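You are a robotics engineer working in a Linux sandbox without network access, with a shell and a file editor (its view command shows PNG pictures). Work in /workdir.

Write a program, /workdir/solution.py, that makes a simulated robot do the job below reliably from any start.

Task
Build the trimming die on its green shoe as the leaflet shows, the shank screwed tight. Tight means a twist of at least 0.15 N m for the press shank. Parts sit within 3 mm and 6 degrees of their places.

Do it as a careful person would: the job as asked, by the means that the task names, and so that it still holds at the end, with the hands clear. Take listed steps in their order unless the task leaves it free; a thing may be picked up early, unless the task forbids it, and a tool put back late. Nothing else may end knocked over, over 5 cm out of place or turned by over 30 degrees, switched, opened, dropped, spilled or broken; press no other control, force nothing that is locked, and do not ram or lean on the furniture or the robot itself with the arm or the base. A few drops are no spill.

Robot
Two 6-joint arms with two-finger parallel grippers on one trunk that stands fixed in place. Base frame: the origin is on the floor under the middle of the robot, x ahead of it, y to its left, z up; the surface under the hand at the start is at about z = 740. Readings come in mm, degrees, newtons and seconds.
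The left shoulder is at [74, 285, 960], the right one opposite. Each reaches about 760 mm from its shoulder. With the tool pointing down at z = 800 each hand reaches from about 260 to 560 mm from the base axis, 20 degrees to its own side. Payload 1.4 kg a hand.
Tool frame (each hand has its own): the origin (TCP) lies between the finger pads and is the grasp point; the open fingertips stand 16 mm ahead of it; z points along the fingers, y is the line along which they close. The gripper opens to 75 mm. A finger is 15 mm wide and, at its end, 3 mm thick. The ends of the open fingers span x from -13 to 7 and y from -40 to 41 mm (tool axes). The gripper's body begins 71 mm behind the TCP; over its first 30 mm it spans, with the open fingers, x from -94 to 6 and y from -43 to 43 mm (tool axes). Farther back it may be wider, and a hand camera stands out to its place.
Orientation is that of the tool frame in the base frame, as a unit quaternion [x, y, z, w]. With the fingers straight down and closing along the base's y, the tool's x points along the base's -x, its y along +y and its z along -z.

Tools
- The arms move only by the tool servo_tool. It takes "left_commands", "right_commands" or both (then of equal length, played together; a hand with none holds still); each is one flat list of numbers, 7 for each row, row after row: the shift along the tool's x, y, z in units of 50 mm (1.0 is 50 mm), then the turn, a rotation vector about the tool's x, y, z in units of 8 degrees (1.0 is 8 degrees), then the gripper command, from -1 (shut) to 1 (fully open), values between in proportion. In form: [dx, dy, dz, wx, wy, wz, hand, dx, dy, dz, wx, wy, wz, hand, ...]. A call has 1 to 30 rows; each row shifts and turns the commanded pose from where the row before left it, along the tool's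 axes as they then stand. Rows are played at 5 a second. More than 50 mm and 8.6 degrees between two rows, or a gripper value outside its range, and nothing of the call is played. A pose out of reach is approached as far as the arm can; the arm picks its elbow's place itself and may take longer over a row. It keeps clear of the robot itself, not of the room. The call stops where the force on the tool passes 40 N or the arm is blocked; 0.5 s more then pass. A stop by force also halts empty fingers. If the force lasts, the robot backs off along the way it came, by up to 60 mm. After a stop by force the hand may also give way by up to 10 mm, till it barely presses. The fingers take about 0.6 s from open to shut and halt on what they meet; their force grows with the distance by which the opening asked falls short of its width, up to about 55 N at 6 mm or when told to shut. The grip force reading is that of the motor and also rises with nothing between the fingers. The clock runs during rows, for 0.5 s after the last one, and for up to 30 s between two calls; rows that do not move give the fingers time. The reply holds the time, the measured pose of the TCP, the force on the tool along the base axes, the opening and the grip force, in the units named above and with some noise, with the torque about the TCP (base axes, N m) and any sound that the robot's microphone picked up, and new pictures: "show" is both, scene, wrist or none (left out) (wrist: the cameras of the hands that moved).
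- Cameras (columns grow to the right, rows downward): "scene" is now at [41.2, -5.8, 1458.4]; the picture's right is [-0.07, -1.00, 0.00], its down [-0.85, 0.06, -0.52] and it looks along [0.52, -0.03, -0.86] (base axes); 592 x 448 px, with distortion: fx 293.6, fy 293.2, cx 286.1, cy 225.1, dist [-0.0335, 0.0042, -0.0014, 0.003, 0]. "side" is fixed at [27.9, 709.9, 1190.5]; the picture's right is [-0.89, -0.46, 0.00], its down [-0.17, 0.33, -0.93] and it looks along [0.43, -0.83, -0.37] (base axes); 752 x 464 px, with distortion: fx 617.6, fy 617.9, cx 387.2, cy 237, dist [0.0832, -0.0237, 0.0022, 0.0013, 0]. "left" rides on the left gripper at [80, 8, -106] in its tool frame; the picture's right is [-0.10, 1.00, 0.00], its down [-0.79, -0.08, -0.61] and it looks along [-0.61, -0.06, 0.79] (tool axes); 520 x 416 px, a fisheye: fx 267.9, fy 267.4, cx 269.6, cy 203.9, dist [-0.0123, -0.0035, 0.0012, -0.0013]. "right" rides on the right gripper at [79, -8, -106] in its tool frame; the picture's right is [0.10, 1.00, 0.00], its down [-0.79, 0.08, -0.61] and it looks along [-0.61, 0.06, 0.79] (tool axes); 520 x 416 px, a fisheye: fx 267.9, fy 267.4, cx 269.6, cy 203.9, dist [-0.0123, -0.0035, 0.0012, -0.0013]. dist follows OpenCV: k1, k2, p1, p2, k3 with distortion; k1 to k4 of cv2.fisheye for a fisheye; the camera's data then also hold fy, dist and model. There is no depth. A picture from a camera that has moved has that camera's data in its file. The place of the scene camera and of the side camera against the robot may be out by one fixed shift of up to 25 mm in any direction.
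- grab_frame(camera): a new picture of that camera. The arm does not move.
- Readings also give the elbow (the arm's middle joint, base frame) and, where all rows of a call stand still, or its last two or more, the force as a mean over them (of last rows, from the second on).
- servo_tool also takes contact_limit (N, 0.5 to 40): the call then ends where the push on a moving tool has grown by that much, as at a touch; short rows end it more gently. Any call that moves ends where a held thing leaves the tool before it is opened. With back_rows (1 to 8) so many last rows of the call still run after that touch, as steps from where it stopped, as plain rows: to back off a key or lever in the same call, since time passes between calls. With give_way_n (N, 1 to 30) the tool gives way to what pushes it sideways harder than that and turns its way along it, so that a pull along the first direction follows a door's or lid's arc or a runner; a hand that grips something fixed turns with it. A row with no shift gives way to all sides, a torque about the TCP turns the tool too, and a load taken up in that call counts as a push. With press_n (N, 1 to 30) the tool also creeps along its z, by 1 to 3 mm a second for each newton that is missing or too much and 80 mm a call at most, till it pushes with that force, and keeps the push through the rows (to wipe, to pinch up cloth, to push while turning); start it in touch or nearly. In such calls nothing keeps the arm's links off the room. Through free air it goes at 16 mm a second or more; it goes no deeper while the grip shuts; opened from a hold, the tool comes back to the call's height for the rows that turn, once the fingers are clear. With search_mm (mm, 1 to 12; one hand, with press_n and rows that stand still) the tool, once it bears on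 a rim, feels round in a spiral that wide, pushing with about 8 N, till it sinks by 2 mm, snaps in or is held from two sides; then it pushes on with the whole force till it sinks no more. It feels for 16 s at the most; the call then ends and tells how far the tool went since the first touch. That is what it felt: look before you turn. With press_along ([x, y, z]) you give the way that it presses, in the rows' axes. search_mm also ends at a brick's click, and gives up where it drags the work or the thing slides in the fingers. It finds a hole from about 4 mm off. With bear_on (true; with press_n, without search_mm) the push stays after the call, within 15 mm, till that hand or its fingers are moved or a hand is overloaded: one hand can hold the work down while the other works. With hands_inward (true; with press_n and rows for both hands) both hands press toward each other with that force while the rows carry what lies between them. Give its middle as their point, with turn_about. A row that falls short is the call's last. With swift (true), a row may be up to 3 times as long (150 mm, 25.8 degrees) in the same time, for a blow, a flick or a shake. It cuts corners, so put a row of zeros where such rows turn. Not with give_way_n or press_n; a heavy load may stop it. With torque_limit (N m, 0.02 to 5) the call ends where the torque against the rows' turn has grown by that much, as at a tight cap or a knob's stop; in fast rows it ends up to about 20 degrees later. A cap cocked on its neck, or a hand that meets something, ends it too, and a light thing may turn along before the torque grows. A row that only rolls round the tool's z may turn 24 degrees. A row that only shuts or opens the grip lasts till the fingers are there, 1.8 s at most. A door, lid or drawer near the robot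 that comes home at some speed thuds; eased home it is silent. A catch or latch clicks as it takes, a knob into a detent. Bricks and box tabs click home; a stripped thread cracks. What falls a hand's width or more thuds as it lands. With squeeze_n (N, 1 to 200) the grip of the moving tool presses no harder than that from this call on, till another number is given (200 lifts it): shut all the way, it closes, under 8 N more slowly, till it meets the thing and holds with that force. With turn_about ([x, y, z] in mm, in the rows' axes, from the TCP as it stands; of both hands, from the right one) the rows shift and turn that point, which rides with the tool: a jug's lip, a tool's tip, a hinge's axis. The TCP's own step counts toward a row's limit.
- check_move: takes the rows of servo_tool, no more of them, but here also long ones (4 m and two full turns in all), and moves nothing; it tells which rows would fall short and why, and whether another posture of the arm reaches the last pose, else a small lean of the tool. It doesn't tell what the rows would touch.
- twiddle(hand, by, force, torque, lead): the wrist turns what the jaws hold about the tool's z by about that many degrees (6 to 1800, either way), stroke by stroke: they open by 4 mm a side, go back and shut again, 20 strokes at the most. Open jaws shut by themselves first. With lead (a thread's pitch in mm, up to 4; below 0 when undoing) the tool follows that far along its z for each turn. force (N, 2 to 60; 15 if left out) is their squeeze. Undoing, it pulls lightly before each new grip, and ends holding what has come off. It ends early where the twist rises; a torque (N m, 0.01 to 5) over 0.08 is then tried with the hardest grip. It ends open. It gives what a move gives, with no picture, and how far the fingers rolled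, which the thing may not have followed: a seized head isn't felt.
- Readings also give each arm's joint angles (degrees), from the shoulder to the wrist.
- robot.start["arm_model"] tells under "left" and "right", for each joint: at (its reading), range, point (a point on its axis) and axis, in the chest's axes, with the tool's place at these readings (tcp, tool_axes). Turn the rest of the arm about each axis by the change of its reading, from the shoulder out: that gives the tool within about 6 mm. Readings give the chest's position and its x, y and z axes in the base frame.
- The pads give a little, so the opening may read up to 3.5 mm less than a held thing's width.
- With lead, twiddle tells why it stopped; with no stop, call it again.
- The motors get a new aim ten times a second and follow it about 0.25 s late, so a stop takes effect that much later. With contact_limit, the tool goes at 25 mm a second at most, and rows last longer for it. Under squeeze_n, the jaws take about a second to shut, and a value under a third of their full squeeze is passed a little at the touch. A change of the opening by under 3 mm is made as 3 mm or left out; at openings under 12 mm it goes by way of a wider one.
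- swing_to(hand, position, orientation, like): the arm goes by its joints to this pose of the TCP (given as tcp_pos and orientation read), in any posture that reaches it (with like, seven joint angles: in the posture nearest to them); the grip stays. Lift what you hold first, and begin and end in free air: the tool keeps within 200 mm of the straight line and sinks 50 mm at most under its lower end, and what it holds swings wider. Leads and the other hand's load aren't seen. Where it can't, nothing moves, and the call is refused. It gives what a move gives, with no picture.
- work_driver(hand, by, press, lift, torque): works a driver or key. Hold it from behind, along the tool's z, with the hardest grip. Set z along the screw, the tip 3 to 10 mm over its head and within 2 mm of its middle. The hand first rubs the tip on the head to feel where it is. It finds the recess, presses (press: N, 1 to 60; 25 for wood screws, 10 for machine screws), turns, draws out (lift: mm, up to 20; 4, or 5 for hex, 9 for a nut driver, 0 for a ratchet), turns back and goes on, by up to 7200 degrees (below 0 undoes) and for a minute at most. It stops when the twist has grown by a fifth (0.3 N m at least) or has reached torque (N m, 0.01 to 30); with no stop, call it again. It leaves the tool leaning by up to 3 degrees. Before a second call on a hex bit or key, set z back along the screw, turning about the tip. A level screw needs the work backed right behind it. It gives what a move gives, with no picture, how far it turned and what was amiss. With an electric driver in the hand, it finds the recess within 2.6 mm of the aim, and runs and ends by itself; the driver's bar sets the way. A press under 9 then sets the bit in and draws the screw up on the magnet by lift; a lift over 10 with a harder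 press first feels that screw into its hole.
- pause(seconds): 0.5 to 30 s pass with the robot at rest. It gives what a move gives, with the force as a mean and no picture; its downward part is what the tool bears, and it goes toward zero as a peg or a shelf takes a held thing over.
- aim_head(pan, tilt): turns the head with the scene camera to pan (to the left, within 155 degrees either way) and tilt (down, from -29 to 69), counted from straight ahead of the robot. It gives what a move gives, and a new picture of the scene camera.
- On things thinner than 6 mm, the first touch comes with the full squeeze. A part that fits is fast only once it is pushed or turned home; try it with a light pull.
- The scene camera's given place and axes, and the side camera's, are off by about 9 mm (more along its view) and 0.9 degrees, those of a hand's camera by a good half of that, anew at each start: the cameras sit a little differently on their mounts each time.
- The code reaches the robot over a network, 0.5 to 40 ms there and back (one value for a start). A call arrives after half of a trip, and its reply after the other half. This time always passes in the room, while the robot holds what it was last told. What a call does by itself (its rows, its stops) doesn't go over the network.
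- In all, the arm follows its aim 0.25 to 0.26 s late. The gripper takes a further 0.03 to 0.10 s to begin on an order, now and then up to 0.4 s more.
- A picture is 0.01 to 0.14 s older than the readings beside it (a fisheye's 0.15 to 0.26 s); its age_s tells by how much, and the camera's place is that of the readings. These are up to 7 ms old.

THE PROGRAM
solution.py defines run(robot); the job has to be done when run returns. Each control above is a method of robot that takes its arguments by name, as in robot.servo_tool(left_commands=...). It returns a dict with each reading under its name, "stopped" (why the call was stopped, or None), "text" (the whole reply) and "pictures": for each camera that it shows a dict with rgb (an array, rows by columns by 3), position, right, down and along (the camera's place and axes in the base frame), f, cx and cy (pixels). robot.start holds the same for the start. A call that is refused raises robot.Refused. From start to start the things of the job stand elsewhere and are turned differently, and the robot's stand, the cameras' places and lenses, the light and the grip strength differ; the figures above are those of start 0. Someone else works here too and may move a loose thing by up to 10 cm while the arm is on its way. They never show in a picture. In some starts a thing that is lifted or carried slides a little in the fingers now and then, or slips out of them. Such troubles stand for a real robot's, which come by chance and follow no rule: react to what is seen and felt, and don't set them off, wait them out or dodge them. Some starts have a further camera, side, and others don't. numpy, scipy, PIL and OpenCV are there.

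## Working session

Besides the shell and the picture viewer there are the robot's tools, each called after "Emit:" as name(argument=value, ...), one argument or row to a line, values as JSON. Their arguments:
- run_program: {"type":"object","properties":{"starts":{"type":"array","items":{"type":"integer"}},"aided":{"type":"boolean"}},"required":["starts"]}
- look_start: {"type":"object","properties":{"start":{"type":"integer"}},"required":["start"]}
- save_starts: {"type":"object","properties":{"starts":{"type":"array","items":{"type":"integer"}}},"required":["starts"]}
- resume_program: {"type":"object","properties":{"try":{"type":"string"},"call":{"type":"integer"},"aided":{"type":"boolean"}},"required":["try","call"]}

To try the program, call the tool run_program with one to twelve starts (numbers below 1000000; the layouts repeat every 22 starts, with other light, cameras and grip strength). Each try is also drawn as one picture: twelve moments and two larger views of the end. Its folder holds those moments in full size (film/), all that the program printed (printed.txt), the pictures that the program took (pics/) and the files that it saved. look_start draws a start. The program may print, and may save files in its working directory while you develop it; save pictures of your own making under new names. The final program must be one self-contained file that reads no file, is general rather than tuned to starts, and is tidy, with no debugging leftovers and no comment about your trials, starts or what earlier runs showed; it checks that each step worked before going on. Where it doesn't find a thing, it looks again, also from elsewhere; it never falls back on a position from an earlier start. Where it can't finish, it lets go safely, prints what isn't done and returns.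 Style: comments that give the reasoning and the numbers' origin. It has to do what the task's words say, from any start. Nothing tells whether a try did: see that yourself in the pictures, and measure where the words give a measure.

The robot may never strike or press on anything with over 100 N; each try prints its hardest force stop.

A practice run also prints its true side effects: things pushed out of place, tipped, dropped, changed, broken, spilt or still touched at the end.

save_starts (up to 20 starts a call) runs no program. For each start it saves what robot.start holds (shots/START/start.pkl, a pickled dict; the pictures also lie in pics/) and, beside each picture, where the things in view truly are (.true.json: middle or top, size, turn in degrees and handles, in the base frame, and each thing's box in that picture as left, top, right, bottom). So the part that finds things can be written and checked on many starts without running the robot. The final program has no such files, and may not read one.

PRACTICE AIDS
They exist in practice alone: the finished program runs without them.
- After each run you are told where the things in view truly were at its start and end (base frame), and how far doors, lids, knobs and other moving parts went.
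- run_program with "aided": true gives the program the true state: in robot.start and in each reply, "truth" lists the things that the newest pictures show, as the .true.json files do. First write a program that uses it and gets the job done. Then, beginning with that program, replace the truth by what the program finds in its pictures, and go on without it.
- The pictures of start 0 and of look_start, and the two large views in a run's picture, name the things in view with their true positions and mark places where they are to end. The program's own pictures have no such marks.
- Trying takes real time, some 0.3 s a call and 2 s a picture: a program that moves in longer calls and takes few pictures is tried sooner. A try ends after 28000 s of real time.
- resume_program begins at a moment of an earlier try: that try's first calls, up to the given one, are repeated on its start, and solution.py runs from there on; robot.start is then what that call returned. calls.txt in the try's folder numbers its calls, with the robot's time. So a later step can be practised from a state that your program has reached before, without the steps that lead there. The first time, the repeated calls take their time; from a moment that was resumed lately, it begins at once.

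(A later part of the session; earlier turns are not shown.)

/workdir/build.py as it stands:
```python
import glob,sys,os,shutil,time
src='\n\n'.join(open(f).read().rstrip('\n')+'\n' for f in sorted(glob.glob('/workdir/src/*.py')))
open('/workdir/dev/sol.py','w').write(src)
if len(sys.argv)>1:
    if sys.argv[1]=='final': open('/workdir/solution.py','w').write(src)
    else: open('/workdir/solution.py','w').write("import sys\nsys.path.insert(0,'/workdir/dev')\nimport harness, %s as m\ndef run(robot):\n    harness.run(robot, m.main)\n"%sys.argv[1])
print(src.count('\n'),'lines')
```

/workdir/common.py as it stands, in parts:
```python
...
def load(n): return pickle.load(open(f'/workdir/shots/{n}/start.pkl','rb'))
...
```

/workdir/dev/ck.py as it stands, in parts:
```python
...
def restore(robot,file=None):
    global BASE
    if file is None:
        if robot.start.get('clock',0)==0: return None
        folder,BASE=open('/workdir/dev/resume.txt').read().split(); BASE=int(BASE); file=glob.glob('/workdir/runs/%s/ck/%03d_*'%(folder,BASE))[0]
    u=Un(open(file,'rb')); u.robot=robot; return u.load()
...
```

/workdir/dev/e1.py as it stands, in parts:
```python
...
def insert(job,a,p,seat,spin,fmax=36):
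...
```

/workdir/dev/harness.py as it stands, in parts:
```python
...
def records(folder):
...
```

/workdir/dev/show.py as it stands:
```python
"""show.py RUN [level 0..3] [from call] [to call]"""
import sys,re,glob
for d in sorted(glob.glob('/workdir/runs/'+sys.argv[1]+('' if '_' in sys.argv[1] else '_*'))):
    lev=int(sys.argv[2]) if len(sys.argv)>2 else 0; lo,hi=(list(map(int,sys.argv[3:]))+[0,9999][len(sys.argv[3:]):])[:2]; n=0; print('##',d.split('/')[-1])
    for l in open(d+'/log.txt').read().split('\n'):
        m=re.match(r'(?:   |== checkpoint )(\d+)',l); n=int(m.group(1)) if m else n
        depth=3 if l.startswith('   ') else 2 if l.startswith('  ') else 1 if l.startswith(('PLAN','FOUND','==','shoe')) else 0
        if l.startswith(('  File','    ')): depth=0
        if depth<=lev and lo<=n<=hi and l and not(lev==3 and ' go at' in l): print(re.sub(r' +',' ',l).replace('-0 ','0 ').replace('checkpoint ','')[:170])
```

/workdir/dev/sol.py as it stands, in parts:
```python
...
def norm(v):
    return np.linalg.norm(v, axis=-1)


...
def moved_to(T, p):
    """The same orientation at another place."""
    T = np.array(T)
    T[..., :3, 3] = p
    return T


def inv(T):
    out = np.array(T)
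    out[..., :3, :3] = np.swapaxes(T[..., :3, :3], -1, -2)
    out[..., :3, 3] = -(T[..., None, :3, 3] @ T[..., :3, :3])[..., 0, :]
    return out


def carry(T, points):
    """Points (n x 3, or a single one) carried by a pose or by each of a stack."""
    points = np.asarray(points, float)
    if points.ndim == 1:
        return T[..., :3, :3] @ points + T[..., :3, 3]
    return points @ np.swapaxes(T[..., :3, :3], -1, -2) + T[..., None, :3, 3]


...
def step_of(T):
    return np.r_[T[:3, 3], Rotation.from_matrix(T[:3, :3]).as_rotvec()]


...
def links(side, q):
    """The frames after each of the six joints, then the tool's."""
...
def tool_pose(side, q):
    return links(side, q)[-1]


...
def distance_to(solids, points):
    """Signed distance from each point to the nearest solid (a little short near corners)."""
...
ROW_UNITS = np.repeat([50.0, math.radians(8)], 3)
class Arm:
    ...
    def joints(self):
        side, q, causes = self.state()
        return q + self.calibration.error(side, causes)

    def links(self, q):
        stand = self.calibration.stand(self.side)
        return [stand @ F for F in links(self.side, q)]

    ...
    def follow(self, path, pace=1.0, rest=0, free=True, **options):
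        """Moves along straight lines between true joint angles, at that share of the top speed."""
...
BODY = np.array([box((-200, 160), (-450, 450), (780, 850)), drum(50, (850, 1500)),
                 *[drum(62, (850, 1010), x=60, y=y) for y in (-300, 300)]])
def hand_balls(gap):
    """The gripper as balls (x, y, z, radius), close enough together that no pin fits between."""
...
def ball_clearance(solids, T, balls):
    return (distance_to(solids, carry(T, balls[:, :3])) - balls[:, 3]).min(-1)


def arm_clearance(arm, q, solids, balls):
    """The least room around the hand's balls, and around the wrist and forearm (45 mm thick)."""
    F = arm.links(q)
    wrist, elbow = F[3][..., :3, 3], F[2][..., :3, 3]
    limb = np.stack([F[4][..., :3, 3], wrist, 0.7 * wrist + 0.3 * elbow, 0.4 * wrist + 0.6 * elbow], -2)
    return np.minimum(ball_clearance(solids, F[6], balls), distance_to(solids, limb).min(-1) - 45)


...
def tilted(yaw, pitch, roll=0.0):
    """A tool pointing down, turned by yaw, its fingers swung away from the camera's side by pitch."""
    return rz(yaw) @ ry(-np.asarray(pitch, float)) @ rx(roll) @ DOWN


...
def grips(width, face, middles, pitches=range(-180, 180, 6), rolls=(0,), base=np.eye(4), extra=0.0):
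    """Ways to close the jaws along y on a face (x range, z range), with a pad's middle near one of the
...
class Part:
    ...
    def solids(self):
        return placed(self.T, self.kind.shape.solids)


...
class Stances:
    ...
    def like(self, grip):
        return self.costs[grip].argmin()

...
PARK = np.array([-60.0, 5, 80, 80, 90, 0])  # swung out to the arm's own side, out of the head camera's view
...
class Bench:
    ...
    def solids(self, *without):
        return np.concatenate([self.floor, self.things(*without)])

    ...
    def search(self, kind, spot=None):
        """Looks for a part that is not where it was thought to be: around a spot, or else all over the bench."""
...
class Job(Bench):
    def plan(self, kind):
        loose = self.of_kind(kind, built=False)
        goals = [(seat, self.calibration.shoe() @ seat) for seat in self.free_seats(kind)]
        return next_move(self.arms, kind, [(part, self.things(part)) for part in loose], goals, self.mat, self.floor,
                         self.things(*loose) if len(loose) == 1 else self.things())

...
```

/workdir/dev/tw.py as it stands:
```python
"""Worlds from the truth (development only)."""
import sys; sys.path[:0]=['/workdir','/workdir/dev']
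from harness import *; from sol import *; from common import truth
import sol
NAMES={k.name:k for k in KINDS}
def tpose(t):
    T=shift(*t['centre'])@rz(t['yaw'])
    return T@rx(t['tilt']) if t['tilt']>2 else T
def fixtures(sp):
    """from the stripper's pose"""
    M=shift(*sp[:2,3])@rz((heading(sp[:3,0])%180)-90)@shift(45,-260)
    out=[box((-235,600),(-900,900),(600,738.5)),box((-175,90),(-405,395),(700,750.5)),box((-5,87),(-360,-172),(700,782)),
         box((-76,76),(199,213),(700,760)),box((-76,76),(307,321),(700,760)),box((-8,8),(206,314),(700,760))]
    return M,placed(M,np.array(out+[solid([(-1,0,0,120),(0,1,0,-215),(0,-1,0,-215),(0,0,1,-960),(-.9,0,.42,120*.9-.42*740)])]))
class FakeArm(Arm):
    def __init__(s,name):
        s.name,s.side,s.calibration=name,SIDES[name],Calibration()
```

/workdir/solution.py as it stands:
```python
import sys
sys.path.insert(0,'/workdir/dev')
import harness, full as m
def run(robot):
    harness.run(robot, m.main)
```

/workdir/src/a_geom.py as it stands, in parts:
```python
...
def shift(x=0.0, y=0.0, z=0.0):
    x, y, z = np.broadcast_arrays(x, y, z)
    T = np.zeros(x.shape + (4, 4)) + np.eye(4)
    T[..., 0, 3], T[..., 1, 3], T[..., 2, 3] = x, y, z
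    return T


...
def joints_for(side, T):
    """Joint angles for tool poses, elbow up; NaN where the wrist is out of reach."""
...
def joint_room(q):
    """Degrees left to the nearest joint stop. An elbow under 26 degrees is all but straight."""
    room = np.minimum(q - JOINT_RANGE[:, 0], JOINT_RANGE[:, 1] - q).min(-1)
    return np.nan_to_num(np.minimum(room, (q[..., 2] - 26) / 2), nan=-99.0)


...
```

```bash
cd /workdir && cat > dev/held.py <<'EOF'
import sys,re,glob,numpy as np
for d in sorted(glob.glob('/workdir/runs/'+sys.argv[1]+'*')):
    out=[]; a=None
    for l in open(d+'/log.txt'):
        m=re.match(r'  held (\w+) (\w+) +TRUE\[(.*)\] tilt (\d+)/(\d+)',l)
        if not m: continue
        v=np.array(m[3].split(),float); t=int(m[4])-int(m[5])
        if m[1]=='lifted': a=(v,t)
        elif a is not None:
            if np.linalg.norm(v)>float(sys.argv[2]) or abs(t)>3: out.append('%s lifted z%.0f t%d -> %s t%d'%(m[2],a[0][2],a[1],m[3],t))
            a=None
    print(d[-7:],'; '.join(out))
EOF
python3 dev/held.py 029 2.6; python3 dev/held.py 030 2.6; python3 dev/show.py 030_start14 3 132 146 | cut -c1-150
```

```text
_start1 pin lifted z1 t-1 -> -1.8 -0.6 1.9 t1; block lifted z-0 t0 -> 0 -1.1 -2.6 t1; pillar lifted z2 t-1 -> 0.3 2.5 2.5 t1; collar lifted z-1 t0 -> -2.2 1.6 0.5 t0; bush lifted z-3 t-1 -> -1.1 -0.2 -2.4 t1
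start11 pin lifted z-3 t-1 -> 4.4 -3.6 -0.8 t1
start12 pillar lifted z6 t-1 -> -0.3 -0.2 6.6 t0; pillar lifted z2 t0 -> 3.2 3.7 1.3 t1; collar lifted z-0 t0 -> -1.4 2.6 -0.7 t2; spring lifted z-3 t-1 -> -2.5 0.7 -1.4 t1
start13 pillar lifted z1 t0 -> 0.6 2.1 2.1 t0
start14 
_start7 
_start9 block lifted z-1 t-4 -> 0.5 -1.0 0.1 t6; pillar lifted z1 t0 -> 2.3 0.1 1.9 t0; pillar lifted z0 t0 -> 1.4 2.5 1.5 t0
start11 pin lifted z2 t0 -> -1.0 -0.3 2.4 t1
start12 
start13 pin lifted z-2 t0 -> 2.0 2.0 -1.3 t1
start14 
## 030_start14
 132 r let_go at [-57.9 13.3 59.8] miss [-0.4 -0.9 -0.5 0 0.1 0.1] load 0 F [-1 1 -2] gap 23.4 
 fit check_seat pin pic 10 shoe 0.77/161 score 0.72/30 moved [-0.1 -1.3 -10.1 -0.9 -0.2 -0.1] TRUE[-1.7 -0.1 10.1] tilt 0/1
== 133 pin t=262
PLAN pin r cost 11 at [430 -220 775] tilt 0 grip [-5 0 24] pitch 36/36 seat
 fit pick pin pic 11 shoe 0.64/96 score 0.59/54 moved [0.2 0.7 -0.3 0.1 -1.0 0.7] TRUE[-0.5 -0.1 -0.3] tilt 0/1
 136 r pick at [-305.5 21.8 32.2] miss [-0.2 0.2 0.0 0 0.0 -0.1] load 0 F [0 0 2] gap 23.4 
 137 r pick at [-292.2 19.4 14.2] miss [0.2 1.0 -0.5 0.2 0.3 0.1] load 0 F [0 -1 2] gap 23.4 
 shut gap 10.5 of 12.0 []
 140 r pick at [-286.1 18.2 28.9] miss [1.1 1.1 -6.5 0 0.0 0.2] load 0 F [0 -1 1] gap 0.0 STOP stopped in row 5 (right hand): the held thing left the 
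! stop in pick 140 stopped in row 5 (right hand): the held thing left the tool; the commanded pose is now the measured one
! TROUBLE 140 the arm did not get there: stopped in row 5 (right hand): the held thing left the tool; the commanded pose is now the measured one
 141 r let_go at [-292.9 19.9 52.8] miss [-1.0 0.3 -0.2 0.2 0.3 -0.2] load 0 F [-2 0 -1] gap 24.2 
 142 r let_go at [-320.2 27.1 87.4] miss [-1.1 0.7 -1.5 0.1 -0.2 -0.1] load 0 F [1 1 -2] gap 24.2 
```

```bash
cd /workdir && cat > tmp/t.py <<'EOF'
import sys; sys.path.insert(0,'/workdir/dev')
from ck import *
L=records('/workdir/runs/029_start7')
for n in (576,577,579):
    name,k,r=L[n]; print(n,name,{a:len(b)//7 for a,b in k.items() if 'comm' in a}, r['left_joint angles'], r['left_tcp_pos'], {a:b for a,b in r.items() if 'reach' in a}); 
print(L[577][2]['text'][:700])
class R: 
    start={'clock':1}
import glob
job=restore(None,glob.glob('/workdir/runs/029_start13/ck/487*')[0])
print(job.arm.name,job.arm.q, job.arm.gap)
m=job.plan(COLLAR); print(m.source.arm.name, m.part.T[:3,3])
a=m.source.arm; G=COLLAR.grips[m.grip]; T=m.source.poses[m.source.like(m.grip)]@G
q=a.joints_for(T@shift(z=-HOVER)); print(q,joint_room(q)); b=hand_balls(COLLAR.gaps[m.grip])
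print('clear at start',arm_clearance(a,a.joints(),job.solids(),b),'goal',arm_clearance(a,q,job.solids(),b))
for nm,s in (('floor',job.floor),('leaflet',job.leaflet),('holders',job.holders),*[(p.kind.name,p.solids()) for p in job.parts]):
    c=arm_clearance(a,np.array([a.joints(),q]),s,b)
    if c.min()<15: print(nm,c)
EOF
python3 tmp/t.py; sed -n '/^def arm_base/,$p' src/a_geom.py | head -90
```

```text
def arm_base(side):
    return np.array([60.0, 300.0 * side, 960.0])


def links(side, q):
    """The frames after each of the six joints, then the tool's."""
    q = np.moveaxis(np.asarray(q, float), -1, 0)
    F = [shift(*arm_base(side)) @ rz(-side * q[0])]
    F.append(F[-1] @ shift(20) @ ry(q[1]))
    F.append(F[-1] @ shift(z=UPPER_ARM) @ ry(q[2] - 90))
    F.append(F[-1] @ shift(FOREARM[0], 0, FOREARM[1]) @ ry(q[3] - 90))
    F.append(F[-1] @ shift(z=-WRIST_DROP) @ rx(side * (q[4] - 90)))
    F.append(F[-1] @ rz(side * q[5]))
    F.append(F[-1] @ shift(*WRIST) @ DOWN)
    return F


def tool_pose(side, q):
    return links(side, q)[-1]


def joint_axes(side, F):
    return np.array([-side * F[0][:3, 2], F[1][:3, 1], F[2][:3, 1], F[3][:3, 1],
                     side * F[4][:3, 0], side * F[5][:3, 2]])


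def jacobian(side, q):
    """The tool's step, in its own axes, for one degree of each joint."""
    F = links(side, q)
    axes, R = joint_axes(side, F), F[6][:3, :3]
    levers = F[6][:3, 3] - np.array([f[:3, 3] for f in F[:6]])
    return np.radians(np.c_[np.cross(axes, levers) @ R, axes @ R].T)


# The links' weights as (link, newtons, middle), from the pushes at which each joint's play flips.
LINK_WEIGHTS = ((1, 12.8, (0, 0, 132)), (2, 9.8, (120, 0, 50)), (3, 3.9, (0, 0, -55)),
                (4, 3.4, (0, 0, -20)), (5, 11.5, (0, 0, -80)))


def joint_torques(side, q, weights):
    """N m on each joint from forces that pull straight down."""
    F = links(side, q)
    axes, origins, torque = joint_axes(side, F), np.array([f[:3, 3] for f in F[:6]]), np.zeros(6)
    for link, newtons, middle in weights:
        lever = (carry(F[link], middle) - origins) / 1000
        torque[:link + 1] += newtons * (lever[:, 0] * axes[:, 1] - lever[:, 1] * axes[:, 0])[:link + 1]
    return torque


def joints_for(side, T):
    """Joint angles for tool poses, elbow up; NaN where the wrist is out of reach."""
    W = carry(T, WRIST) - arm_base(side)
    swing = heading(W)
    R = rz(-swing) @ T @ DOWN  # what is left is a pitch, a sideways tilt and a roll
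    pitch = np.arctan2(R[..., 0, 2], R[..., 2, 2])
    tilt = np.arcsin(np.clip(-R[..., 1, 2], -1, 1))
    roll = np.arctan2(R[..., 1, 0], R[..., 1, 1])
    r = norm(W[..., :2]) - 20 + WRIST_DROP * np.sin(pitch)
    z = W[..., 2] + WRIST_DROP * np.cos(pitch)
    a, b, c = UPPER_ARM, math.hypot(*FOREARM), np.hypot(r, z)
    with np.errstate(invalid="ignore"):
        shoulder = np.arctan2(r, z) - np.arccos((a * a + c * c - b * b) / (2 * a * c))
        elbow = np.pi - np.arccos((a * a + b * b - c * c) / (2 * a * b)) + math.atan2(FOREARM[1], FOREARM[0])
    rest = np.degrees([shoulder, elbow, pitch - shoulder - elbow + np.pi, np.pi / 2 + side * tilt, side * roll])
    return np.stack([-side * swing, *rest], -1)


def joint_room(q):
    """Degrees left to the nearest joint stop. An elbow under 26 degrees is all but straight."""
    room = np.minimum(q - JOINT_RANGE[:, 0], JOINT_RANGE[:, 1] - q).min(-1)
    return np.nan_to_num(np.minimum(room, (q[..., 2] - 26) / 2), nan=-99.0)


# ---------------------------------------------------------------------------
# Convex solids, as rows of planes (normal, offset). They serve for both
# clearance and line of sight, and all have FACES rows so that they stack.
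# ---------------------------------------------------------------------------

FACES = 14
NOTHING = np.zeros((0, FACES, 4))


def solid(planes):
    return np.resize(np.array(planes, float), (FACES, 4))


def box(x, y, z):
    """x, y and z are (low, high) pairs."""
    return solid([(-1, 0, 0, x[0]), (1, 0, 0, -x[1]), (0, -1, 0, y[0]), (0, 1, 0, -y[1]),
                  (0, 0, -1, z[0]), (0, 0, 1, -z[1])])Traceback (most recent call last):
  File "/workdir/tmp/t.py", line 5, in <module>
    name,k,r=L[n]; print(n,name,{a:len(b)//7 for a,b in k.items() if 'comm' in a}, r['left_joint angles'], r['left_tcp_pos'], {a:b for a,b in r.items() if 'reach' in a});
                                                                                   ~^^^^^^^^^^^^^^^^^^^^^
KeyError: 'left_joint angles'
```

```bash
cd /workdir && sed -i "s/r\['left_joint angles'\], r\['left_tcp_pos'\]/r.get('left_joint angles'), r.get('left_tcp_pos')/" tmp/t.py; python3 tmp/t.py; grep -n "JOINT_RANGE =" -A2 src/a_geom.py
```

```text
576 grab_frame {} None None {}
577 servo_tool {'left_commands': 18} [60.7, 21.8, 0.0, 117.0, 19.6, 118.3, 55.2] [291.7, -16.2, 830.5] {'left hand out of reach, approached as far as the arm can': "row 15 (row 15: the arm would meet the robot's body; short by 13.0 mm and 0.0 degrees)"}
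579 servo_tool {'left_commands': 5} [60.7, 21.8, 0.0, 117.0, 19.6, 118.3, 55.1] [291.7, -16.1, 830.5] {'left hand out of reach, approached as far as the arm can': "row 1 (row 1: the arm would meet the robot's body; short by 13.0 mm and 1.0 degrees)"}
clock: 1022.4
left_tcp_pos: [291.7, -16.2, 830.5]
left_orientation: [-0.001, 0.954, -0.027, 0.3]
left_ft_force: [0.7, 0.1, 1.2]
left_torque: [0.02, 0.01, -0.05]
left_finger_gap: 36.7
left_finger_force: 0.1
left_joint angles: [60.7, 21.8, 0.0, 117.0, 19.6, 118.3, 55.2]
left_elbow: [117.8, 197.1, 1204.9]
left hand out of reach, approached as far as the arm can: row 15 (row 15: the arm would meet the robot's body; short by 13.0 mm and 0.0 degrees)
right_tcp_pos: [205.9, -553.5, 1063.4]
right_orientation: [0.497, 0.86, -0.049, 0.11]
right_ft_force: [0.5, -2.7, 1.6]
right_torque: [-0.01, 0.03, -0.05]
right_finger_gap: 19.5
right_finger_force: 0.0
right_joint angles: [-60.9, 4.4, 0.0, 79.9, 81.9, 
right [18.48 53.62 62.08 65.08 72.54 93.  ] 37.5
right [ 441.28 -271.69  765.94]
[ 23.46  27.74 119.98  18.41 136.35  71.75] 41.64776799763271
clear at start 11.239594095164332 goal 18.584992044383082
guide pillar [ 11.24 118.59]
120:JOINT_RANGE = np.array([[-148, 173], [-88, 118], [2, 175], [-88, 88], [2, 178], [-118, 118]], float)
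121-UPPER_ARM, FOREARM, WRIST_DROP = 264.0, (245.0, 60.0), 74.0
122-WRIST = np.array([-44.0, 0.0, -166.3])  # where the last two axes cross, in the tool frame
```

```bash
cd /workdir && cat > tmp/t.py <<'EOF'
import sys; sys.path.insert(0,'/workdir/dev')
from ck import *
q=np.array([60.7, 21.8, 117.0, 19.6, 118.3, 55.2]); F=links(1,q)
for i,f in enumerate(F): print(i,f[:3,3],[distance_to(BODY[[k]],f[:3,3]).round() for k in range(4)])
b=hand_balls(37); p=carry(F[6],b[:,:3]); d=distance_to(BODY,p)-b[:,3]; k=d.argmin(); print(d[k],b[k],p[k])
EOF
python3 tmp/t.py; grep -l check_move dev/*.py; grep -h "meet the robot" -r runs/*/log.txt runs/*/printed.txt 2>/dev/null | cut -c1-220 | head -8
```

```text
0 [ 60. 300. 960.] [np.float32(1000.0), np.float32(1000.0), np.float32(1000.0), np.float32(-50.0)]
1 [ 69.79 282.56 960.  ] [np.float32(1000.0), np.float32(1000.0), np.float32(1000.0), np.float32(-41.0)]
2 [ 117.77  197.06 1205.12] [np.float32(1000.0), np.float32(1000.0), np.float32(1000.0), np.float32(1000.0)]
3 [ 218.84   16.96 1060.3 ] [np.float32(1000.0), np.float32(1000.0), np.float32(1000.0), np.float32(1000.0)]
4 [232.17  -6.8  991.5 ] [np.float32(1000.0), np.float32(1000.0), np.float32(1000.0), np.float32(1000.0)]
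5 [232.17  -6.8  991.5 ] [np.float32(1000.0), np.float32(1000.0), np.float32(1000.0), np.float32(1000.0)]
6 [291.22 -15.93 830.19] [np.float32(1000.0), np.float32(1000.0), np.float32(1000.0), np.float32(1000.0)]
9.8577880859375 [  88.    8. -119.   17.] [151.1   -3.32 876.86]
dev/e6.py
dev/sol.py
```

```bash
cd /workdir && cat dev/e6.py | head -40; cat dev/tw.py | head -20
```

```text
from tr import *
import re
def main(robot):
    job=Job(robot); a=job.arms[0]; job.arms[1].follow([PARK]); out=[]
    def rows(Ts):
        Ts=[tool_pose(1,a.aim)]+Ts; return np.ravel([np.r_[step_of(inv(A)@B)/ROW_UNITS,1] for A,B in zip(Ts,Ts[1:])]).tolist()
    for y in (-60,100,300,520):
      for z in (640,700,760,790,820,850,880):
        R=tilted(0,0); Ts=[moved_to(R,(430,y,900)),moved_to(R,(430,y,z))]+[moved_to(R,(x,y,z)) for x in np.arange(400,139,-10)]
        r=robot.check_move(left_commands=rows(Ts)); m=re.search(r"row (\d+): the arm would meet the robot's body; short by ([\d.]+)",r['text'])
        log(y,z,(400-10*(int(m[1])-3)+float(m[2])) if m else r['text'][:150].replace('\n',' '))
"""Worlds from the truth (development only)."""
import sys; sys.path[:0]=['/workdir','/workdir/dev']
from harness import *; from sol import *; from common import truth
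import sol
NAMES={k.name:k for k in KINDS}
def tpose(t):
    T=shift(*t['centre'])@rz(t['yaw'])
    return T@rx(t['tilt']) if t['tilt']>2 else T
def fixtures(sp):
    """from the stripper's pose"""
    M=shift(*sp[:2,3])@rz((heading(sp[:3,0])%180)-90)@shift(45,-260)
    out=[box((-235,600),(-900,900),(600,738.5)),box((-175,90),(-405,395),(700,750.5)),box((-5,87),(-360,-172),(700,782)),
         box((-76,76),(199,213),(700,760)),box((-76,76),(307,321),(700,760)),box((-8,8),(206,314),(700,760))]
    return M,placed(M,np.array(out+[solid([(-1,0,0,120),(0,1,0,-215),(0,-1,0,-215),(0,0,1,-960),(-.9,0,.42,120*.9-.42*740)])]))
class FakeArm(Arm):
    def __init__(s,name):
        s.name,s.side,s.calibration=name,SIDES[name],Calibration()
```

```bash
cd /workdir && cat > dev/e10.py <<'EOF'
from tr import *
import re
def main(robot):
    job=Job(robot); a=job.arms[0]; job.arms[1].follow([PARK]); a.follow([PARK*[0,1,1,1,1,1]],1,2); out=[]
    def rows(Ts):
        Ts=[tool_pose(1,a.aim)]+Ts; return np.ravel([np.r_[step_of(inv(A)@B)/ROW_UNITS,1] for A,B in zip(Ts,Ts[1:])]).tolist()
    rng=np.random.default_rng(0); b=hand_balls(75)
    while len(out)<260:
        T=moved_to(tilted(rng.uniform(-180,180),rng.uniform(-80,80),rng.uniform(-10,10)),(rng.uniform(235,400),rng.uniform(-120,450),rng.uniform(745,830)))
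        q=joints_for(1,T); T0=shift(60,0,60)@T; q0=joints_for(1,T0)
        if min(joint_room(q),joint_room(q0))<3: continue
        c=ball_clearance(BODY,T,b)
        if not -5<c<60 and rng.random()>.03: continue
        if c<-5: continue
        Ts=list(tool_pose(1,np.linspace(a.aim,q0,9)[1:]))+[T]
        try: r=robot.check_move(left_commands=rows(Ts))
        except robot.Refused as e: continue
        out.append((T,q,r['text']))
    pickle.dump(out,open('/workdir/tmp/self.pkl','wb'))
EOF
python3 build.py e10
```

```text
1899 lines
```

Emit:
run_program(
  starts=[1],
)

```text
start 1: the program ran to its end; ended at 12 s after 262 calls; force stops 0; side effects: none; picture: runs/031_start1/film.png
truly, at the start (base frame, mm): die shoe middle [529.0, -39.0, 768.0], turned 91.0 degrees; dowel pin middle [358.0, -352.0, 774.0], turned 149.0 degrees; dowel pin middle [589.0, -200.0, 774.0], turned -72.0 degrees; dowel pin middle [575.0, -443.0, 774.0], turned 74.0 degrees; dowel pin middle [350.0, -439.0, 774.0], turned 168.0 degrees; die block middle [328.0, 238.0, 761.0], turned 77.0 degrees; guide pillar middle [576.0, -288.0, 819.0], turned -88.0 degrees; stop collar middle [344.0, -396.0, 764.0], turned 174.0 degrees; die spring middle [311.0, -74.0, 754.0], turned 71.0 degrees; guide bush middle [340.0, -131.0, 761.0], turned 88.0 degrees; die block middle [321.0, 93.0, 761.0], turned 152.0 degrees; guide pillar middle [580.0, -388.0, 819.0], turned -88.0 degrees; stop collar middle [408.0, -227.0, 764.0], turned -58.0 degrees; die spring middle [440.0, -273.0, 766.0], turned 7.0 degrees; guide bush middle [322.0, -478.0, 749.0], turned -11.0 degrees; stripper plate middle [448.0, 183.0, 764.0], turned -88.0 degrees
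truly, at the end (base frame, mm): die shoe middle [529.0, -39.0, 768.0], turned 91.0 degrees; dowel pin middle [358.0, -352.0, 774.0], turned 149.0 degrees; dowel pin middle [589.0, -200.0, 774.0], turned -72.0 degrees; dowel pin middle [575.0, -443.0, 774.0], turned 74.0 degrees; dowel pin middle [350.0, -439.0, 774.0], turned 168.0 degrees; die block middle [328.0, 238.0, 761.0], turned 77.0 degrees; guide pillar middle [576.0, -288.0, 819.0], turned -88.0 degrees; stop collar middle [344.0, -396.0, 764.0], turned 174.0 degrees; die spring middle [311.0, -74.0, 754.0], turned 71.0 degrees; guide bush middle [340.0, -131.0, 761.0], turned 88.0 degrees; die block middle [321.0, 93.0, 761.0], turned 152.0 degrees; guide pillar middle [580.0, -388.0, 819.0], turned -88.0 degrees; stop collar middle [408.0, -227.0, 764.0], turned -58.0 degrees; die spring middle [440.0, -273.0, 766.0], turned 7.0 degrees; guide bush middle [322.0, -478.0, 749.0], turned -11.0 degrees; stripper plate middle [448.0, 183.0, 764.0], turned -88.0 degrees
calls 262 clock 5.1 cpu 2 MB 157
```

```bash
cd /workdir && cat > tmp/t.py <<'EOF'
import sys; sys.path.insert(0,'/workdir/dev')
from ck import *
import re
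out=pickle.load(open('tmp/self.pkl','rb')); b=hand_balls(75); rows=[]
for T,q,text in out:
    m=re.search(r"row 9: ([^;]*); short by ([\d.]+)",text); early=re.search(r"row [1-8]: ",text)
    d=distance_to(BODY,carry(T,b[:,:3]))-b[:,3]; k=d.argmin(); F=links(1,q)
    w=distance_to(BODY,np.array([F[4][:3,3],F[3][:3,3]]))
    rows.append((d[k],b[k,0],b[k,2],min(w.min(),99),float(m[2]) if m else 0,m[1][-22:] if m else '',bool(early)))
rows.sort()
print(len(rows),sum(r[6] for r in rows))
for lo,hi in((-5,5),(5,10),(10,15),(15,20),(20,25),(25,30),(30,40),(40,60),(60,2000)):
    R=[r for r in rows if lo<=r[0]<hi]; print(lo,hi,len(R),'short',sum(r[4]>0 for r in R),[('%.0f x%.0f z%.0f w%.0f s%.0f'%r[:5]) for r in R if r[4]>0][-5:], set(r[5] for r in R))
print([('%.0f x%.0f z%.0f w%.0f'%r[:4]) for r in rows if r[4]==0][:14])
EOF
python3 tmp/t.py
```

```text
260 0
-5 5 25 short 10 ['-0 x88 z-119 w49 s7', '1 x66 z-122 w44 s25', '2 x-73 z-55 w99 s5', '3 x-73 z-55 w47 s9', '4 x-73 z-55 w99 s12'] {'', " meet the robot's body"}
5 10 14 short 2 ['6 x-73 z-55 w99 s9', '7 x-82 z-76 w99 s9'] {'', " meet the robot's body"}
10 15 25 short 0 [] {''}
15 20 20 short 0 [] {''}
20 25 37 short 1 ['20 x-44 z-166 w21 s39'] {'', " meet the robot's body"}
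25 30 26 short 0 [] {''}
30 40 53 short 0 [] {''}
40 60 45 short 0 [] {''}
60 2000 15 short 0 [] {''}
['-5 x88 z-119 w99', '-5 x-82 z-76 w99', '-5 x88 z-119 w99', '-5 x-44 z-166 w31', '-3 x88 z-119 w99', '-3 x88 z-119 w99', '-2 x88 z-119 w99', '-2 x-82 z-76 w99', '-0 x88 z-119 w99', '-0 x88 z-119 w99', '1 x-44 z-135 w38', '1 x66 z-122 w44', '4 x88 z-119 w99', '4 x88 z-119 w99']
```

```bash
cd /workdir && cat >> tmp/t.py <<'EOF'
print()
for T,q,text in out:
    m=re.search(r"row 9: ([^;]*); short by ([\d.]+)",text)
    p=carry(T,b[:,:3]); d=distance_to(BODY,p)-b[:,3]; k=d.argmin()
    if m or (b[k,0]>60 and d[k]<14): print('%.0f'%d[k],b[k,:3],p[k].round(),links(1,q)[4][:3,3].round(),m[2] if m else '')
L=records('/workdir/runs/029_start7'); print(L[577][2]['chest position'],L[0][2]['chest position'])
EOF
python3 tmp/t.py | tail -n +12
```

```text
20 [ -44.    0. -166.] [216.  27. 830.] [216.  27. 830.] 39.0
8 [  88.   -8. -119.] [158. 116. 875.] [229. 183. 976.] 
-2 [  88.    8. -119.] [175. 151. 805.] [233. 221. 912.] 7.0
6 [-72.95 -49.05 -55.  ] [178.  66. 838.] [229.  48. 950.] 9.0
8 [  88.   -8. -119.] [183. 184. 875.] [238.  90. 964.] 
10 [  88.   -8. -119.] [116. 133. 877.] [217. 113. 973.] 
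-0 [  88.   -8. -119.] [177.  28. 838.] [232. -58. 935.] 
1 [  66.    0. -122.] [173. -28. 778.] [188. -13. 894.] 
2 [-72.95 -49.05 -55.  ] [169.  70. 863.] [194.  43. 983.] 5.0
13 [  88.    8. -119.] [190. 211. 821.] [287. 210. 922.] 
-3 [  88.   -8. -119.] [174. 220. 850.] [270. 192. 949.] 
10 [  88.   -8. -119.] [161. -20. 877.] [ 241. -107.  954.] 
13 [  88.    8. -119.] [167. 278. 880.] [276. 352. 931.] 
1 [  66.    0. -122.] [ 173. -127.  779.] [ 197. -107.  894.] 25.0
-2 [  88.   -8. -119.] [170. 370. 865.] [227. 309. 978.] 
10 [  88.    8. -119.] [187.  27. 847.] [269.  67. 954.] 
13 [  88.   -8. -119.] [190.  10. 830.] [243. -40. 950.] 
-0 [  88.   -8. -119.] [177. 401. 765.] [192. 363. 899.] 7.0
-4 [-72.95 -49.05 -55.  ] [167. 186. 802.] [211. 126. 903.] 22.0
7 [-82. -32. -76.] [185. 111. 844.] [224. 107. 939.] 9.0
6 [  88.   -8. -119.] [183. 148. 795.] [205. 134. 933.] 
3 [-72.95 -49.05 -55.  ] [175. 245. 792.] [207. 160. 877.] 9.0
10 [  88.   -8. -119.] [187. 182. 877.] [322. 169. 914.] 
-4 [  88.   -8. -119.] [159. 349. 863.] [227. 326. 983.] 8.0
13 [  88.   -8. -119.] [190. 266. 868.] [302. 219. 937.] 
4 [  88.    8. -119.] [181. 267. 859.] [252. 368. 926.] 
5 [  88.    8. -119.] [182. 121. 830.] [217. 178. 954.] 
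9 [  88.    8. -119.] [186.  43. 836.] [239.  41. 966.] 
4 [-72.95 -49.05 -55.  ] [ 175. -107.  848.] [247. -91. 949.] 12.0
-1 [-72.95 -49.05 -55.  ] [170. 128. 853.] [236. 113. 958.] 13.0
4 [  88.   -8. -119.] [181. 225. 826.] [251. 223. 948.] 
13 [  88.   -8. -119.] [190. 303. 827.] [253. 221. 922.] 
-5 [  88.   -8. -119.] [172.  47. 772.] [159.  59. 911.] 
13 [  88.   -8. -119.] [190. 426. 874.] [317. 376. 907.] 
7 [  88.    8. -119.] [184. -42. 865.] [306. -33. 933.] 
6 [  88.   -8. -119.] [176.  51. 873.] [278. -39. 907.] 
-2 [-72.95  49.05 -55.  ] [169. 436. 858.] [218. 468. 968.] 11.0
4 [  88.    8. -119.] [177. 195. 759.] [202. 158. 892.] 
-0 [  88.    8. -119.] [171.  42. 867.] [265. 124. 931.] 
7 [  88.    8. -119.] [184. 164. 802.] [220. 174. 938.] 
-5 [  88.   -8. -119.] [172. 379. 800.] [220. 361. 931.] 
13 [  88.    8. -119.] [170. 180. 880.] [302. 150. 917.] 
9 [  88.   -8. -119.] [186. 460. 779.] [186. 474. 918.] 
13 [  88.   -8. -119.] [190. 346. 862.] [217. 242. 953.] 
-3 [  88.   -8. -119.] [171.  18. 864.] [246. -64. 949.] 
10 [  88.   -8. -119.] [177. 216. 877.] [267. 143. 955.] 
[0.1, 0.0, 960.0] [0.1, 0.0, 960.0]
```

```bash
cd /workdir && python3 dev/show.py 029_start9 2 185 275 | grep -v "^==" | cut -c1-150 | head -24; python3 dev/show.py 029_start12 2 262 280 | cut -c1-150 | tail -9;  python3 dev/show.py 029_start7 2 | grep -A9 "PLAN block.*tilt 16" | cut -c1-150
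```

```text
## 029_start9
 fit check_hold block pic 23 shoe 0.66/76 score 0.57/79 moved [0.3 -0.3 0.3 0.2 0.5 -0.9] TRUE[-0.2 -0.2 -0.6] tilt 0/1
 held check_hold block TRUE[0.1 0.1 -0.3] tilt 0/0
 fit check_hold block pic 24 shoe 0.66/76 score 0.49/80 moved [-0.3 0.3 0.3 0.2 0.0 -0.3] TRUE[0.4 0.4 -0.6] tilt 0/0
 held check_hold block TRUE[0.1 0.1 -0.3] tilt 0/0
 hold step [0.0 0.0 0.0 0.0 0.0 0.0]
 left 0.5
 fit check_seat block pic 25 shoe 0.65/103 score 0.54/114 moved [-0.3 -0.2 0 -0.1 0.1 -0.4] TRUE[0.3 -0.3 -0.4] tilt 0/0
PLAN block l cost 16 at [281 289 757] tilt 12 grip [-2 -7 14] pitch 15/20 seat
 fit pick block pic 26 shoe 0.00/0x score 0.64/113 moved [-0.4 0.7 0.5 0.3 0.3 -0.7] TRUE[-0.2 -0.4 -1.8] tilt 13/12
 shut gap 27.5 of 27.6 []
 fit lifted block pic 27 shoe 0.00/0x score 0.42/87 moved [0.9 1.4 2.7 2.4 2.0 -0.5] TRUE[1.2 -0.4 -3.6] tilt 8/9
 held lifted block TRUE[-0.2 0.5 -0.9] tilt 8/12
 fit check_hold block pic 28 shoe 0.72/53 score 0.39/87 moved [-1.8 0.1 0.2 -1.6 -3.3 -0.1] TRUE[0.6 0.8 0] tilt 7/4
 held check_hold block TRUE[0.5 -1.0 0.1] tilt 7/1
 fit check_hold block pic 29 shoe 0.72/53 score 0.46/87 moved [-0.4 -0.1 1.5 -1.1 -4.8 -0.3] TRUE[0.5 -0.6 -1.4] tilt 7/5
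 held check_hold block TRUE[0.5 -1.0 0.1] tilt 7/1
 hold step [0.2 0 0.0 0.8 2.6 0.1]
! TROUBLE 252 the die block did not go in
 fit check_hold block pic 30 shoe 0.79/119 score 0.47/88 moved [-0.7 -0.5 -1.0 -1.0 -0.1 -0.2] TRUE[1.3 -0.6 -1.6] tilt 7/2
 held check_hold block TRUE[1.7 -1.3 -2.6] tilt 7/1
 fit check_hold block pic 31 shoe 0.79/119 score 0.47/88 moved [-0.6 -0.5 -0.9 -1.0 -0.1 -0.2] TRUE[1.3 -0.6 -1.6] tilt 7/2
 held check_hold block TRUE[1.7 -1.3 -2.6] tilt 7/1
 hold step [0.2 0.2 -0.3 0.5 0.0 -0.1]
 shut gap 27.8 of 27.6 []
 fit lifted block pic 25 shoe 0.77/187 score 0.56/84 moved [-0.6 -0.2 0.1 -0.7 -0.4 1.2] TRUE[1.1 2.4 -1.0] tilt 13/13
 held lifted block TRUE[1.3 1.8 -0.9] tilt 13/12
 fit check_hold block pic 26 shoe 0.50/68 score 0.54/86 moved [0.3 -0.3 0.4 -0.2 0.1 1.4] TRUE[-0.1 0 -1.0] tilt 1/0
 held check_hold block TRUE[0.2 0.2 -0.7] tilt 1/0
 fit check_hold block pic 27 shoe 0.50/68 score 0.55/87 moved [-2.1 0.2 -1.0 0.1 0.5 1.4] TRUE[0.4 2.3 0.4] tilt 1/0
 held check_hold block TRUE[0.2 0.2 -0.7] tilt 1/0
 hold step [-0.1 0.1 0.1 0.1 0 0.7]
 left 0.9
PLAN block l cost 11 at [296 268 759] tilt 16 grip [2 -6 14] pitch 27/18 seat
 fit pick block pic 28 shoe 0.79/56 score 0.66/125 moved [-0.6 0.6 0.4 -0.5 0.4 0.6] TRUE[0 -0.4 -1.4] tilt 16/16
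 shut gap 27.4 of 27.6 []
 fit lifted block pic 29 shoe 0.74/50x score 0.63/81 moved [0.2 -0.5 -0.3 -0.5 0.1 0.4] TRUE[-0.3 -0.8 -1.4] tilt 16/16
 held lifted block TRUE[0.2 -0.6 -1.7] tilt 16/16
 fit check_hold block pic 30 shoe 0.66/66 score 0.49/81 moved [-0.3 0.4 -0.2 0.3 0.2 0.4] TRUE[0.2 0 -0.9] tilt 0/1
 held check_hold block TRUE[-0.2 -0.3 -1.0] tilt 0/0
 fit check_hold block pic 31 shoe 0.66/66 score 0.48/82 moved [-1.9 0.6 -1.6 0.2 1.0 0.5] TRUE[0.3 1.6 0.6] tilt 0/1
 held check_hold block TRUE[-0.2 -0.3 -1.0] tilt 0/0
 hold step [-0.1 0.2 0 0.1 0.2 0.2]
```

```bash
cd /workdir && cat tmp/d2.py; cat par.sh; cat tmp/d1.py | head -30
```

```text
import sys; sys.path[:0]=['/workdir/tmp']
from d1 import *
for n in map(int,sys.argv[1:]):
    t0=time.time(); sv,L=setup(n); tr=truth(n); allowed=(L[...,0]>-134-85)&(abs(L[...,1])<540); others=NOTHING; res={}; line='%2d'%n
    for kind in (PLATE,STRIPPER,COLLAR,SPRING,BUSH,PUNCH,BLOCK,SHANK,PILLAR,PIN):
        cnt=len(kind.seats); P=sv.parts(kind,cnt,others,allowed)
        tt=[(np.array(t['centre']),t['tilt']) for t in tr if t['name']==kind.name]
        if kind is PUNCH: tt=[(np.r_[PUNCH_AT[n],np.nan],-1)]
        if kind is SHANK: tt=[(np.r_[SHANK_AT[n],np.nan],90)]
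        if kind is PLATE: tt=[(carry(sv.mat,(86,260,13)),0)]
        line+=' %s %.0f/%.0f'%(kind.name.split()[-1][:3],100*min([p.fit.rank for p in P]+[9]),100*sv.spare[0].fit.rank if sv.spare else 0)
        for p in P:
            d=[norm(np.nan_to_num(p.T[:3,3]-t[0])) for t in tt]; k=np.argmin(d) if d else 0; ok=bool(d) and d[k]<(20 if kind in(PUNCH,SHANK) else 5)
            tl=angle(p.T[:3,2],UP); bad=not ok or (tt[k][1]>=0 and min(abs(tl-tt[k][1]),abs(180-tl-tt[k][1]) if kind.flips else 99)>4)
            if bad and d: line+='!!(%s t%.0f d%.0f/%s)'%(fmt(p.T[:3,3]),tl,d[k],tt[k][1])
        if len(P)<cnt: line+=' MISSING'
        res[kind.name]=[(p.T,p.leaning) for p in P]
        others=np.concatenate([others]+[p.solids() for p in P])
        if kind is STRIPPER:
            b=sv.fixture(BATTENS,'wood',8,heading(sv.mat[:3,0])+np.arange(-20,21,5),(abs(L[...,:2])<MAT_HALF-30).all(-1)&(distance_to(sv.blockers,sv.ground+UP)>55),spread(4,4,.5,.01,.01,3),others); line+=' bat %.2f'%b.score+fmt(deg(inv(sv.mat)@b.T)[[0,1,5]])
            sv.blockers=np.concatenate([sv.blockers,placed(b.T,BATTENS.solids)])
    print(line,'%.0fs'%(time.time()-t0),flush=True); pickle.dump((res,sv.mat,sv.blockers),open('/workdir/tmp/det%d.pkl'%n,'wb'))
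#!/bin/bash
# par.sh script n...: runs the script on halves of the arguments
s=$1; shift; a=("$@"); [ $# = 0 ] && a=($(seq 0 21)); h=$(( (${#a[@]}+1)/2 ))
python3 $s "${a[@]:0:h}" > tmp/o1.txt 2>&1 & python3 $s "${a[@]:h}" > tmp/o2.txt 2>&1; wait; cat tmp/o1.txt tmp/o2.txt
import sys; sys.path[:0]=['/workdir/dev']
from tw import *; from data import *; from ck import deg
fmt=lambda v,n=0:'['+' '.join('%.*f'%(n,x) for x in np.ravel(v))+']'
def setup(n,verbose=False):
    S=shots(n); sc=scene(n); shoe=DATA[n]['shoe']; bl=placed(shoe,SHOE.solids)
    f0=Fit([sc],SHOE,find_green(sc,SHOE,SHOE_TOP,np.arange(0,180,6),(88,99)),spread(9,9,3,1,1,5))
    T=find_green(sc,MAT,MAT_TOP,np.arange(-24,25,3),(55,85)); T=shift(*(shoe-f0.T)[:2,3])@T; f=Fit(S[::2],MAT,T,spread(9,9,.1,.01,.01,2),bl); mat=f.T
    spots=carry(mat,[(x,y,0) for x in range(-120,121,12) for y in range(-390,391,12)]); greens={}
    for side in(1,-1): greens[side]=np.median(np.vstack([sample(chroma(s.rgb),s.pixel(spots[view_worth(s,spots,bl)>0])) for s in S if s.taken[0]==side]),0)
    sup=placed(mat,MAT.solids)
    sv=Survey(S,greens,mat,sup,bl); L=carry(inv(mat),PLAN)
    l=sv.fixture(LEAFLET,'grey',6,np.arange(-20,21,4),(L[...,0]>120),spread(10,30,.1,.01,.5,3))
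    on=(abs(L[...,:2])<MAT_HALF-30).all(-1)
    r=sv.fixture(RACK,'wood',22,np.arange(-90,270,10),on,spread(4,4,.5,.01,.01,5))
    if verbose: print(n,'shoe %.2f'%f0.score,'mat %.2f'%f.score,'leaf %.2f'%l.score,'rack %.2f'%r.score,flush=True)
    bl=np.concatenate([bl,placed(l.T,LEAFLET.solids),placed(r.T,RACK.solids)])
    for s in S: s.ignore(placed(l.T,LEAFLET.solids))
    return Survey(S,greens,mat,sup,bl),L
```

```bash
cd /workdir && python3 dev/show.py 029_start1 2 520 560 | cut -c1-150 | tail -14; python3 dev/show.py 029_start7 3 445 460 | cut -c1-150 | head -14; python3 dev/show.py 029_start12 2 360 385 | cut -c1-150 | tail -9
```

```text
 shut gap 0.0 of 25.0 []
! TROUBLE 541 the press shank is not between the fingers
FOUND shank 0.58[380 -350 765]t89
== 551 shank t=954
PLAN shank r cost 13 at [380 -350 765] tilt 89 grip [-6 0 9] pitch 35/54 seat
 fit pick shank pic 96 shoe 0.93/13x score 0.36/109 moved [-0.2 0.2 -0.7 0 0 -0.5]
 shut gap 23.8 of 25.0 []
 fit lifted shank pic 97 shoe 0.00/0x score 0.44/51 moved [1.3 -0.4 1.7 0.2 0.9 -0.8]
 held lifted shank 
 fit check_hold shank pic 98 shoe 0.85/21x score 0.52/51 moved [0.2 -0.2 1.7 -0.1 -0.2 0.0]
 held check_hold shank 
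 fit check_hold shank pic 99 shoe 0.85/21x score 0.51/53 moved [0.1 -0.1 1.8 -0.3 -0.3 0.0]
 held check_hold shank 
 hold step [0.0 0.0 0.0 0.0 0.0 0.0]
## 029_start7
== 445 plate t=791
PLAN plate l cost 11 at [527 339 765] tilt 0 grip [-2 0 11] pitch 18/18 seat
 fit pick plate pic 71 shoe 0.00/0x score 0.68/157 moved [0.3 -0.2 0.1 -0.3 0.1 0.3]
 449 l pick at [251.6 -39.1 9.4] miss [0.6 5.7 -2.9 0.8 0.1 -0.2] load 0 F [0 -1 2] gap 58.2 
 450 l pick at [254.1 -38.9 1.9] miss [-3.6 6.2 10.6 0.7 0.1 -0.7] load 0 F [-3 -1 7] gap 58.2 
 shut gap 0.0 of 46.0 []
 452 l let_go at [259.0 -50.4 -4.9] miss [2.6 -10.3 -7.0 -2.1 0 0.1] load 0 F [2 0 2] gap 58.1 
 453 l let_go at [247.3 -46.8 24.2] miss [2.2 1.6 -13.7 0.5 -0.2 0.1] load 0 F [1 0 -1] gap 58.0 
! TROUBLE 453 the punch plate is not between the fingers
 fit pick pillar pic 42 shoe 0.13/45x score 0.60/67 moved [3.2 4.6 -0.6 -0.6 -0.1 0] TRUE[-9.8 -2.3 -0.5] tilt 0/1
 shut gap 15.4 of 16.0 []
 fit lifted pillar pic 43 shoe 0.00/0x score 0.66/62 moved [-0.4 -0.5 0.3 -0.4 0.6 -0.3] TRUE[-6.6 -2.2 6.2] tilt 23/24
 held lifted pillar TRUE[-6.1 -2.6 6.5] tilt 23/24
 fit check_hold pillar pic 44 shoe 0.76/134 score 0.57/60 moved [0.1 -0.9 4.6 -3.4 -0.5 -0.1] TRUE[-1.3 -0.3 2.1] tilt 1/5
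 held check_hold pillar TRUE[-0.3 -0.2 6.6] tilt 1/1
 fit check_hold pillar pic 45 shoe 0.76/134 score 0.71/57 moved [-0.9 2.5 10.2 -2.5 -0.2 0] TRUE[2.2 0.7 -3.6] tilt 1/4
 held check_hold pillar TRUE[-0.3 -0.2 6.6] tilt 1/1
 hold step [0.0 0.0 0.0 0.0 0.0 0.0]
```

```bash
cd /workdir && python3 - <<'EOF'
import re,glob,numpy as np
R={}
for d in sorted(glob.glob('/workdir/runs/029_*')+glob.glob('/workdir/runs/030_*')):
    prev=None;k=0
    for l in open(d+'/log.txt'):
        m=re.match(r'   (\d+) . (\w+) at \[(.*?)\] miss \[(.*?)\] load (-?\d+)',l)
        if m:
            k=k+1 if m[2]==prev else 0; prev=m[2]
            if m[2] in('pick','go','seek','let_go') and k<3: R.setdefault((m[2],k),[]).append(np.array(m[4].split(),float)[:3])
for k,v in R.items():
    v=np.array(v); print(k,len(v),'xy',np.percentile(np.hypot(v[:,0],v[:,1]),[50,90,97,100]).round(1),'z',np.percentile(v[:,2],[0,3,10,50,90,97,100]).round(1))
EOF
python3 dev/show.py 029_start1 3 515 541 | cut -c1-150 | tail -22 | grep -v held
```

```text
('go', 0) 250 xy [  1.5   3.5   4.8 168. ] z [-44.3  -3.9  -2.9  -0.1   1.9   3.5  11.1]
('go', 1) 57 xy [ 1.9  4.6  6.9 83.7] z [-88.8  -8.2  -3.4  -0.3   1.3   2.7  11.1]
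('go', 2) 17 xy [1.8 3.5 5.9 7.6] z [-5.6 -5.2 -4.4 -1.1  1.7  6.8 11.1]
('pick', 0) 110 xy [ 1.2  3.1  5.6 15.5] z [-5.3 -2.6 -1.8 -0.2  1.2  4.1  9.8]
('pick', 1) 110 xy [ 1.1  2.6  3.5 12.4] z [-8.1 -2.3 -1.5 -0.1  1.1  2.1 13.8]
('pick', 2) 108 xy [ 1.2  2.4  3.1 36.3] z [ -6.5  -3.3  -2.5  -0.8   1.    1.4 123. ]
('seek', 0) 105 xy [1.1 2.5 3.7 6. ] z [-6.2 -4.2 -2.8 -0.4  1.3  2.7 10.9]
('seek', 1) 105 xy [1.  2.  3.1 5.1] z [-4.7 -3.4 -1.8  0.1  2.2  3.6 13.3]
('seek', 2) 105 xy [1.4 3.  4.8 5.2] z [-16.2 -11.7 -10.1  -1.7   1.7   3.6   7.7]
('let_go', 0) 112 xy [ 1.1  2.5  2.9 11.7] z [-9.6 -2.1 -0.9  0.4  2.7  3.2  5.7]
('let_go', 1) 112 xy [ 1.3  2.9  3.9 10.7] z [-13.8  -3.1  -1.7   0.2   2.4   3.9   6.3]
 fit lifted shank pic 91 shoe 0.78/76 score 0.46/61 moved [-0.8 1.3 1.4 2.2 1.3 -0.1]
 fit check_hold shank pic 92 shoe 0.00/0x score 0.48/59 moved [-1.2 0.5 1.2 0.8 2.7 0.0]
 fit check_hold shank pic 93 shoe 0.00/0x score 0.51/58 moved [-1.5 0.5 1.4 0.9 2.9 -0.2]
 hold step [0.0 0.0 0.0 0.0 0.0 0.0]
 529 r set_down at [-283.2 136.0 -14.0] miss [0.1 0.6 -0.2 0.1 0.1 0] load 1 F [0 0 -0] gap 24.3 
 530 r set_down at [-283.7 134.9 -18.5] miss [-0.5 -0.6 2.3 -0.1 0.1 -0.1] load 1 F [1 0 1] gap 24.3 
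 531 r set_down at [-283.7 134.5 -18.8] miss [-0.4 -1.0 2.0 -0.2 0.1 0.0] load -1 F [1 0 7] gap 24.3 
 532 r let_go at [-297.3 139.1 -12.1] miss [0.3 0.6 -0.9 0.1 0.1 0.2] load 0 F [0 0 2] gap 37.4 
 533 r let_go at [-311.2 143.6 29.5] miss [-0.6 0.7 -1.3 0.2 0.1 0.2] load 0 F [1 1 -2] gap 37.4 
 fit set_down shank pic 94 shoe 0.90/10x score 0.40/100 moved [-0.5 0.9 1.3 0.1 0.3 -0.4]
== 534 shank t=925
PLAN shank r cost 13 at [394 -321 766] tilt 90 grip [-6 0 9] pitch 36/54 seat
 fit pick shank pic 95 shoe 0.00/0x score 0.41/111 moved [-0.1 0.4 0.7 0.1 0.3 0.3]
 537 r pick at [-251.4 119.9 16.1] miss [11.8 -10.0 9.8 -2.4 -0.8 1.2] load 0 F [0 3 3] gap 37.4 
 538 r pick at [-277.1 121.1 2.5] miss [-1.3 -12.3 13.8 -2.7 1.2 0.8] load 0 F [1 2 7] gap 37.4 
 shut gap 0.0 of 25.0 []
 540 r let_go at [-283.0 137.0 -8.3] miss [-4.1 11.0 -9.6 2.8 0.1 -0.6] load 0 F [-1 0 1] gap 37.0 
 541 r let_go at [-258.4 139.5 13.1] miss [-2.4 10.4 -13.8 2.7 -1.1 -1.4] load 0 F [-1 0 -2] gap 37.0 
! TROUBLE 541 the press shank is not between the fingers
```

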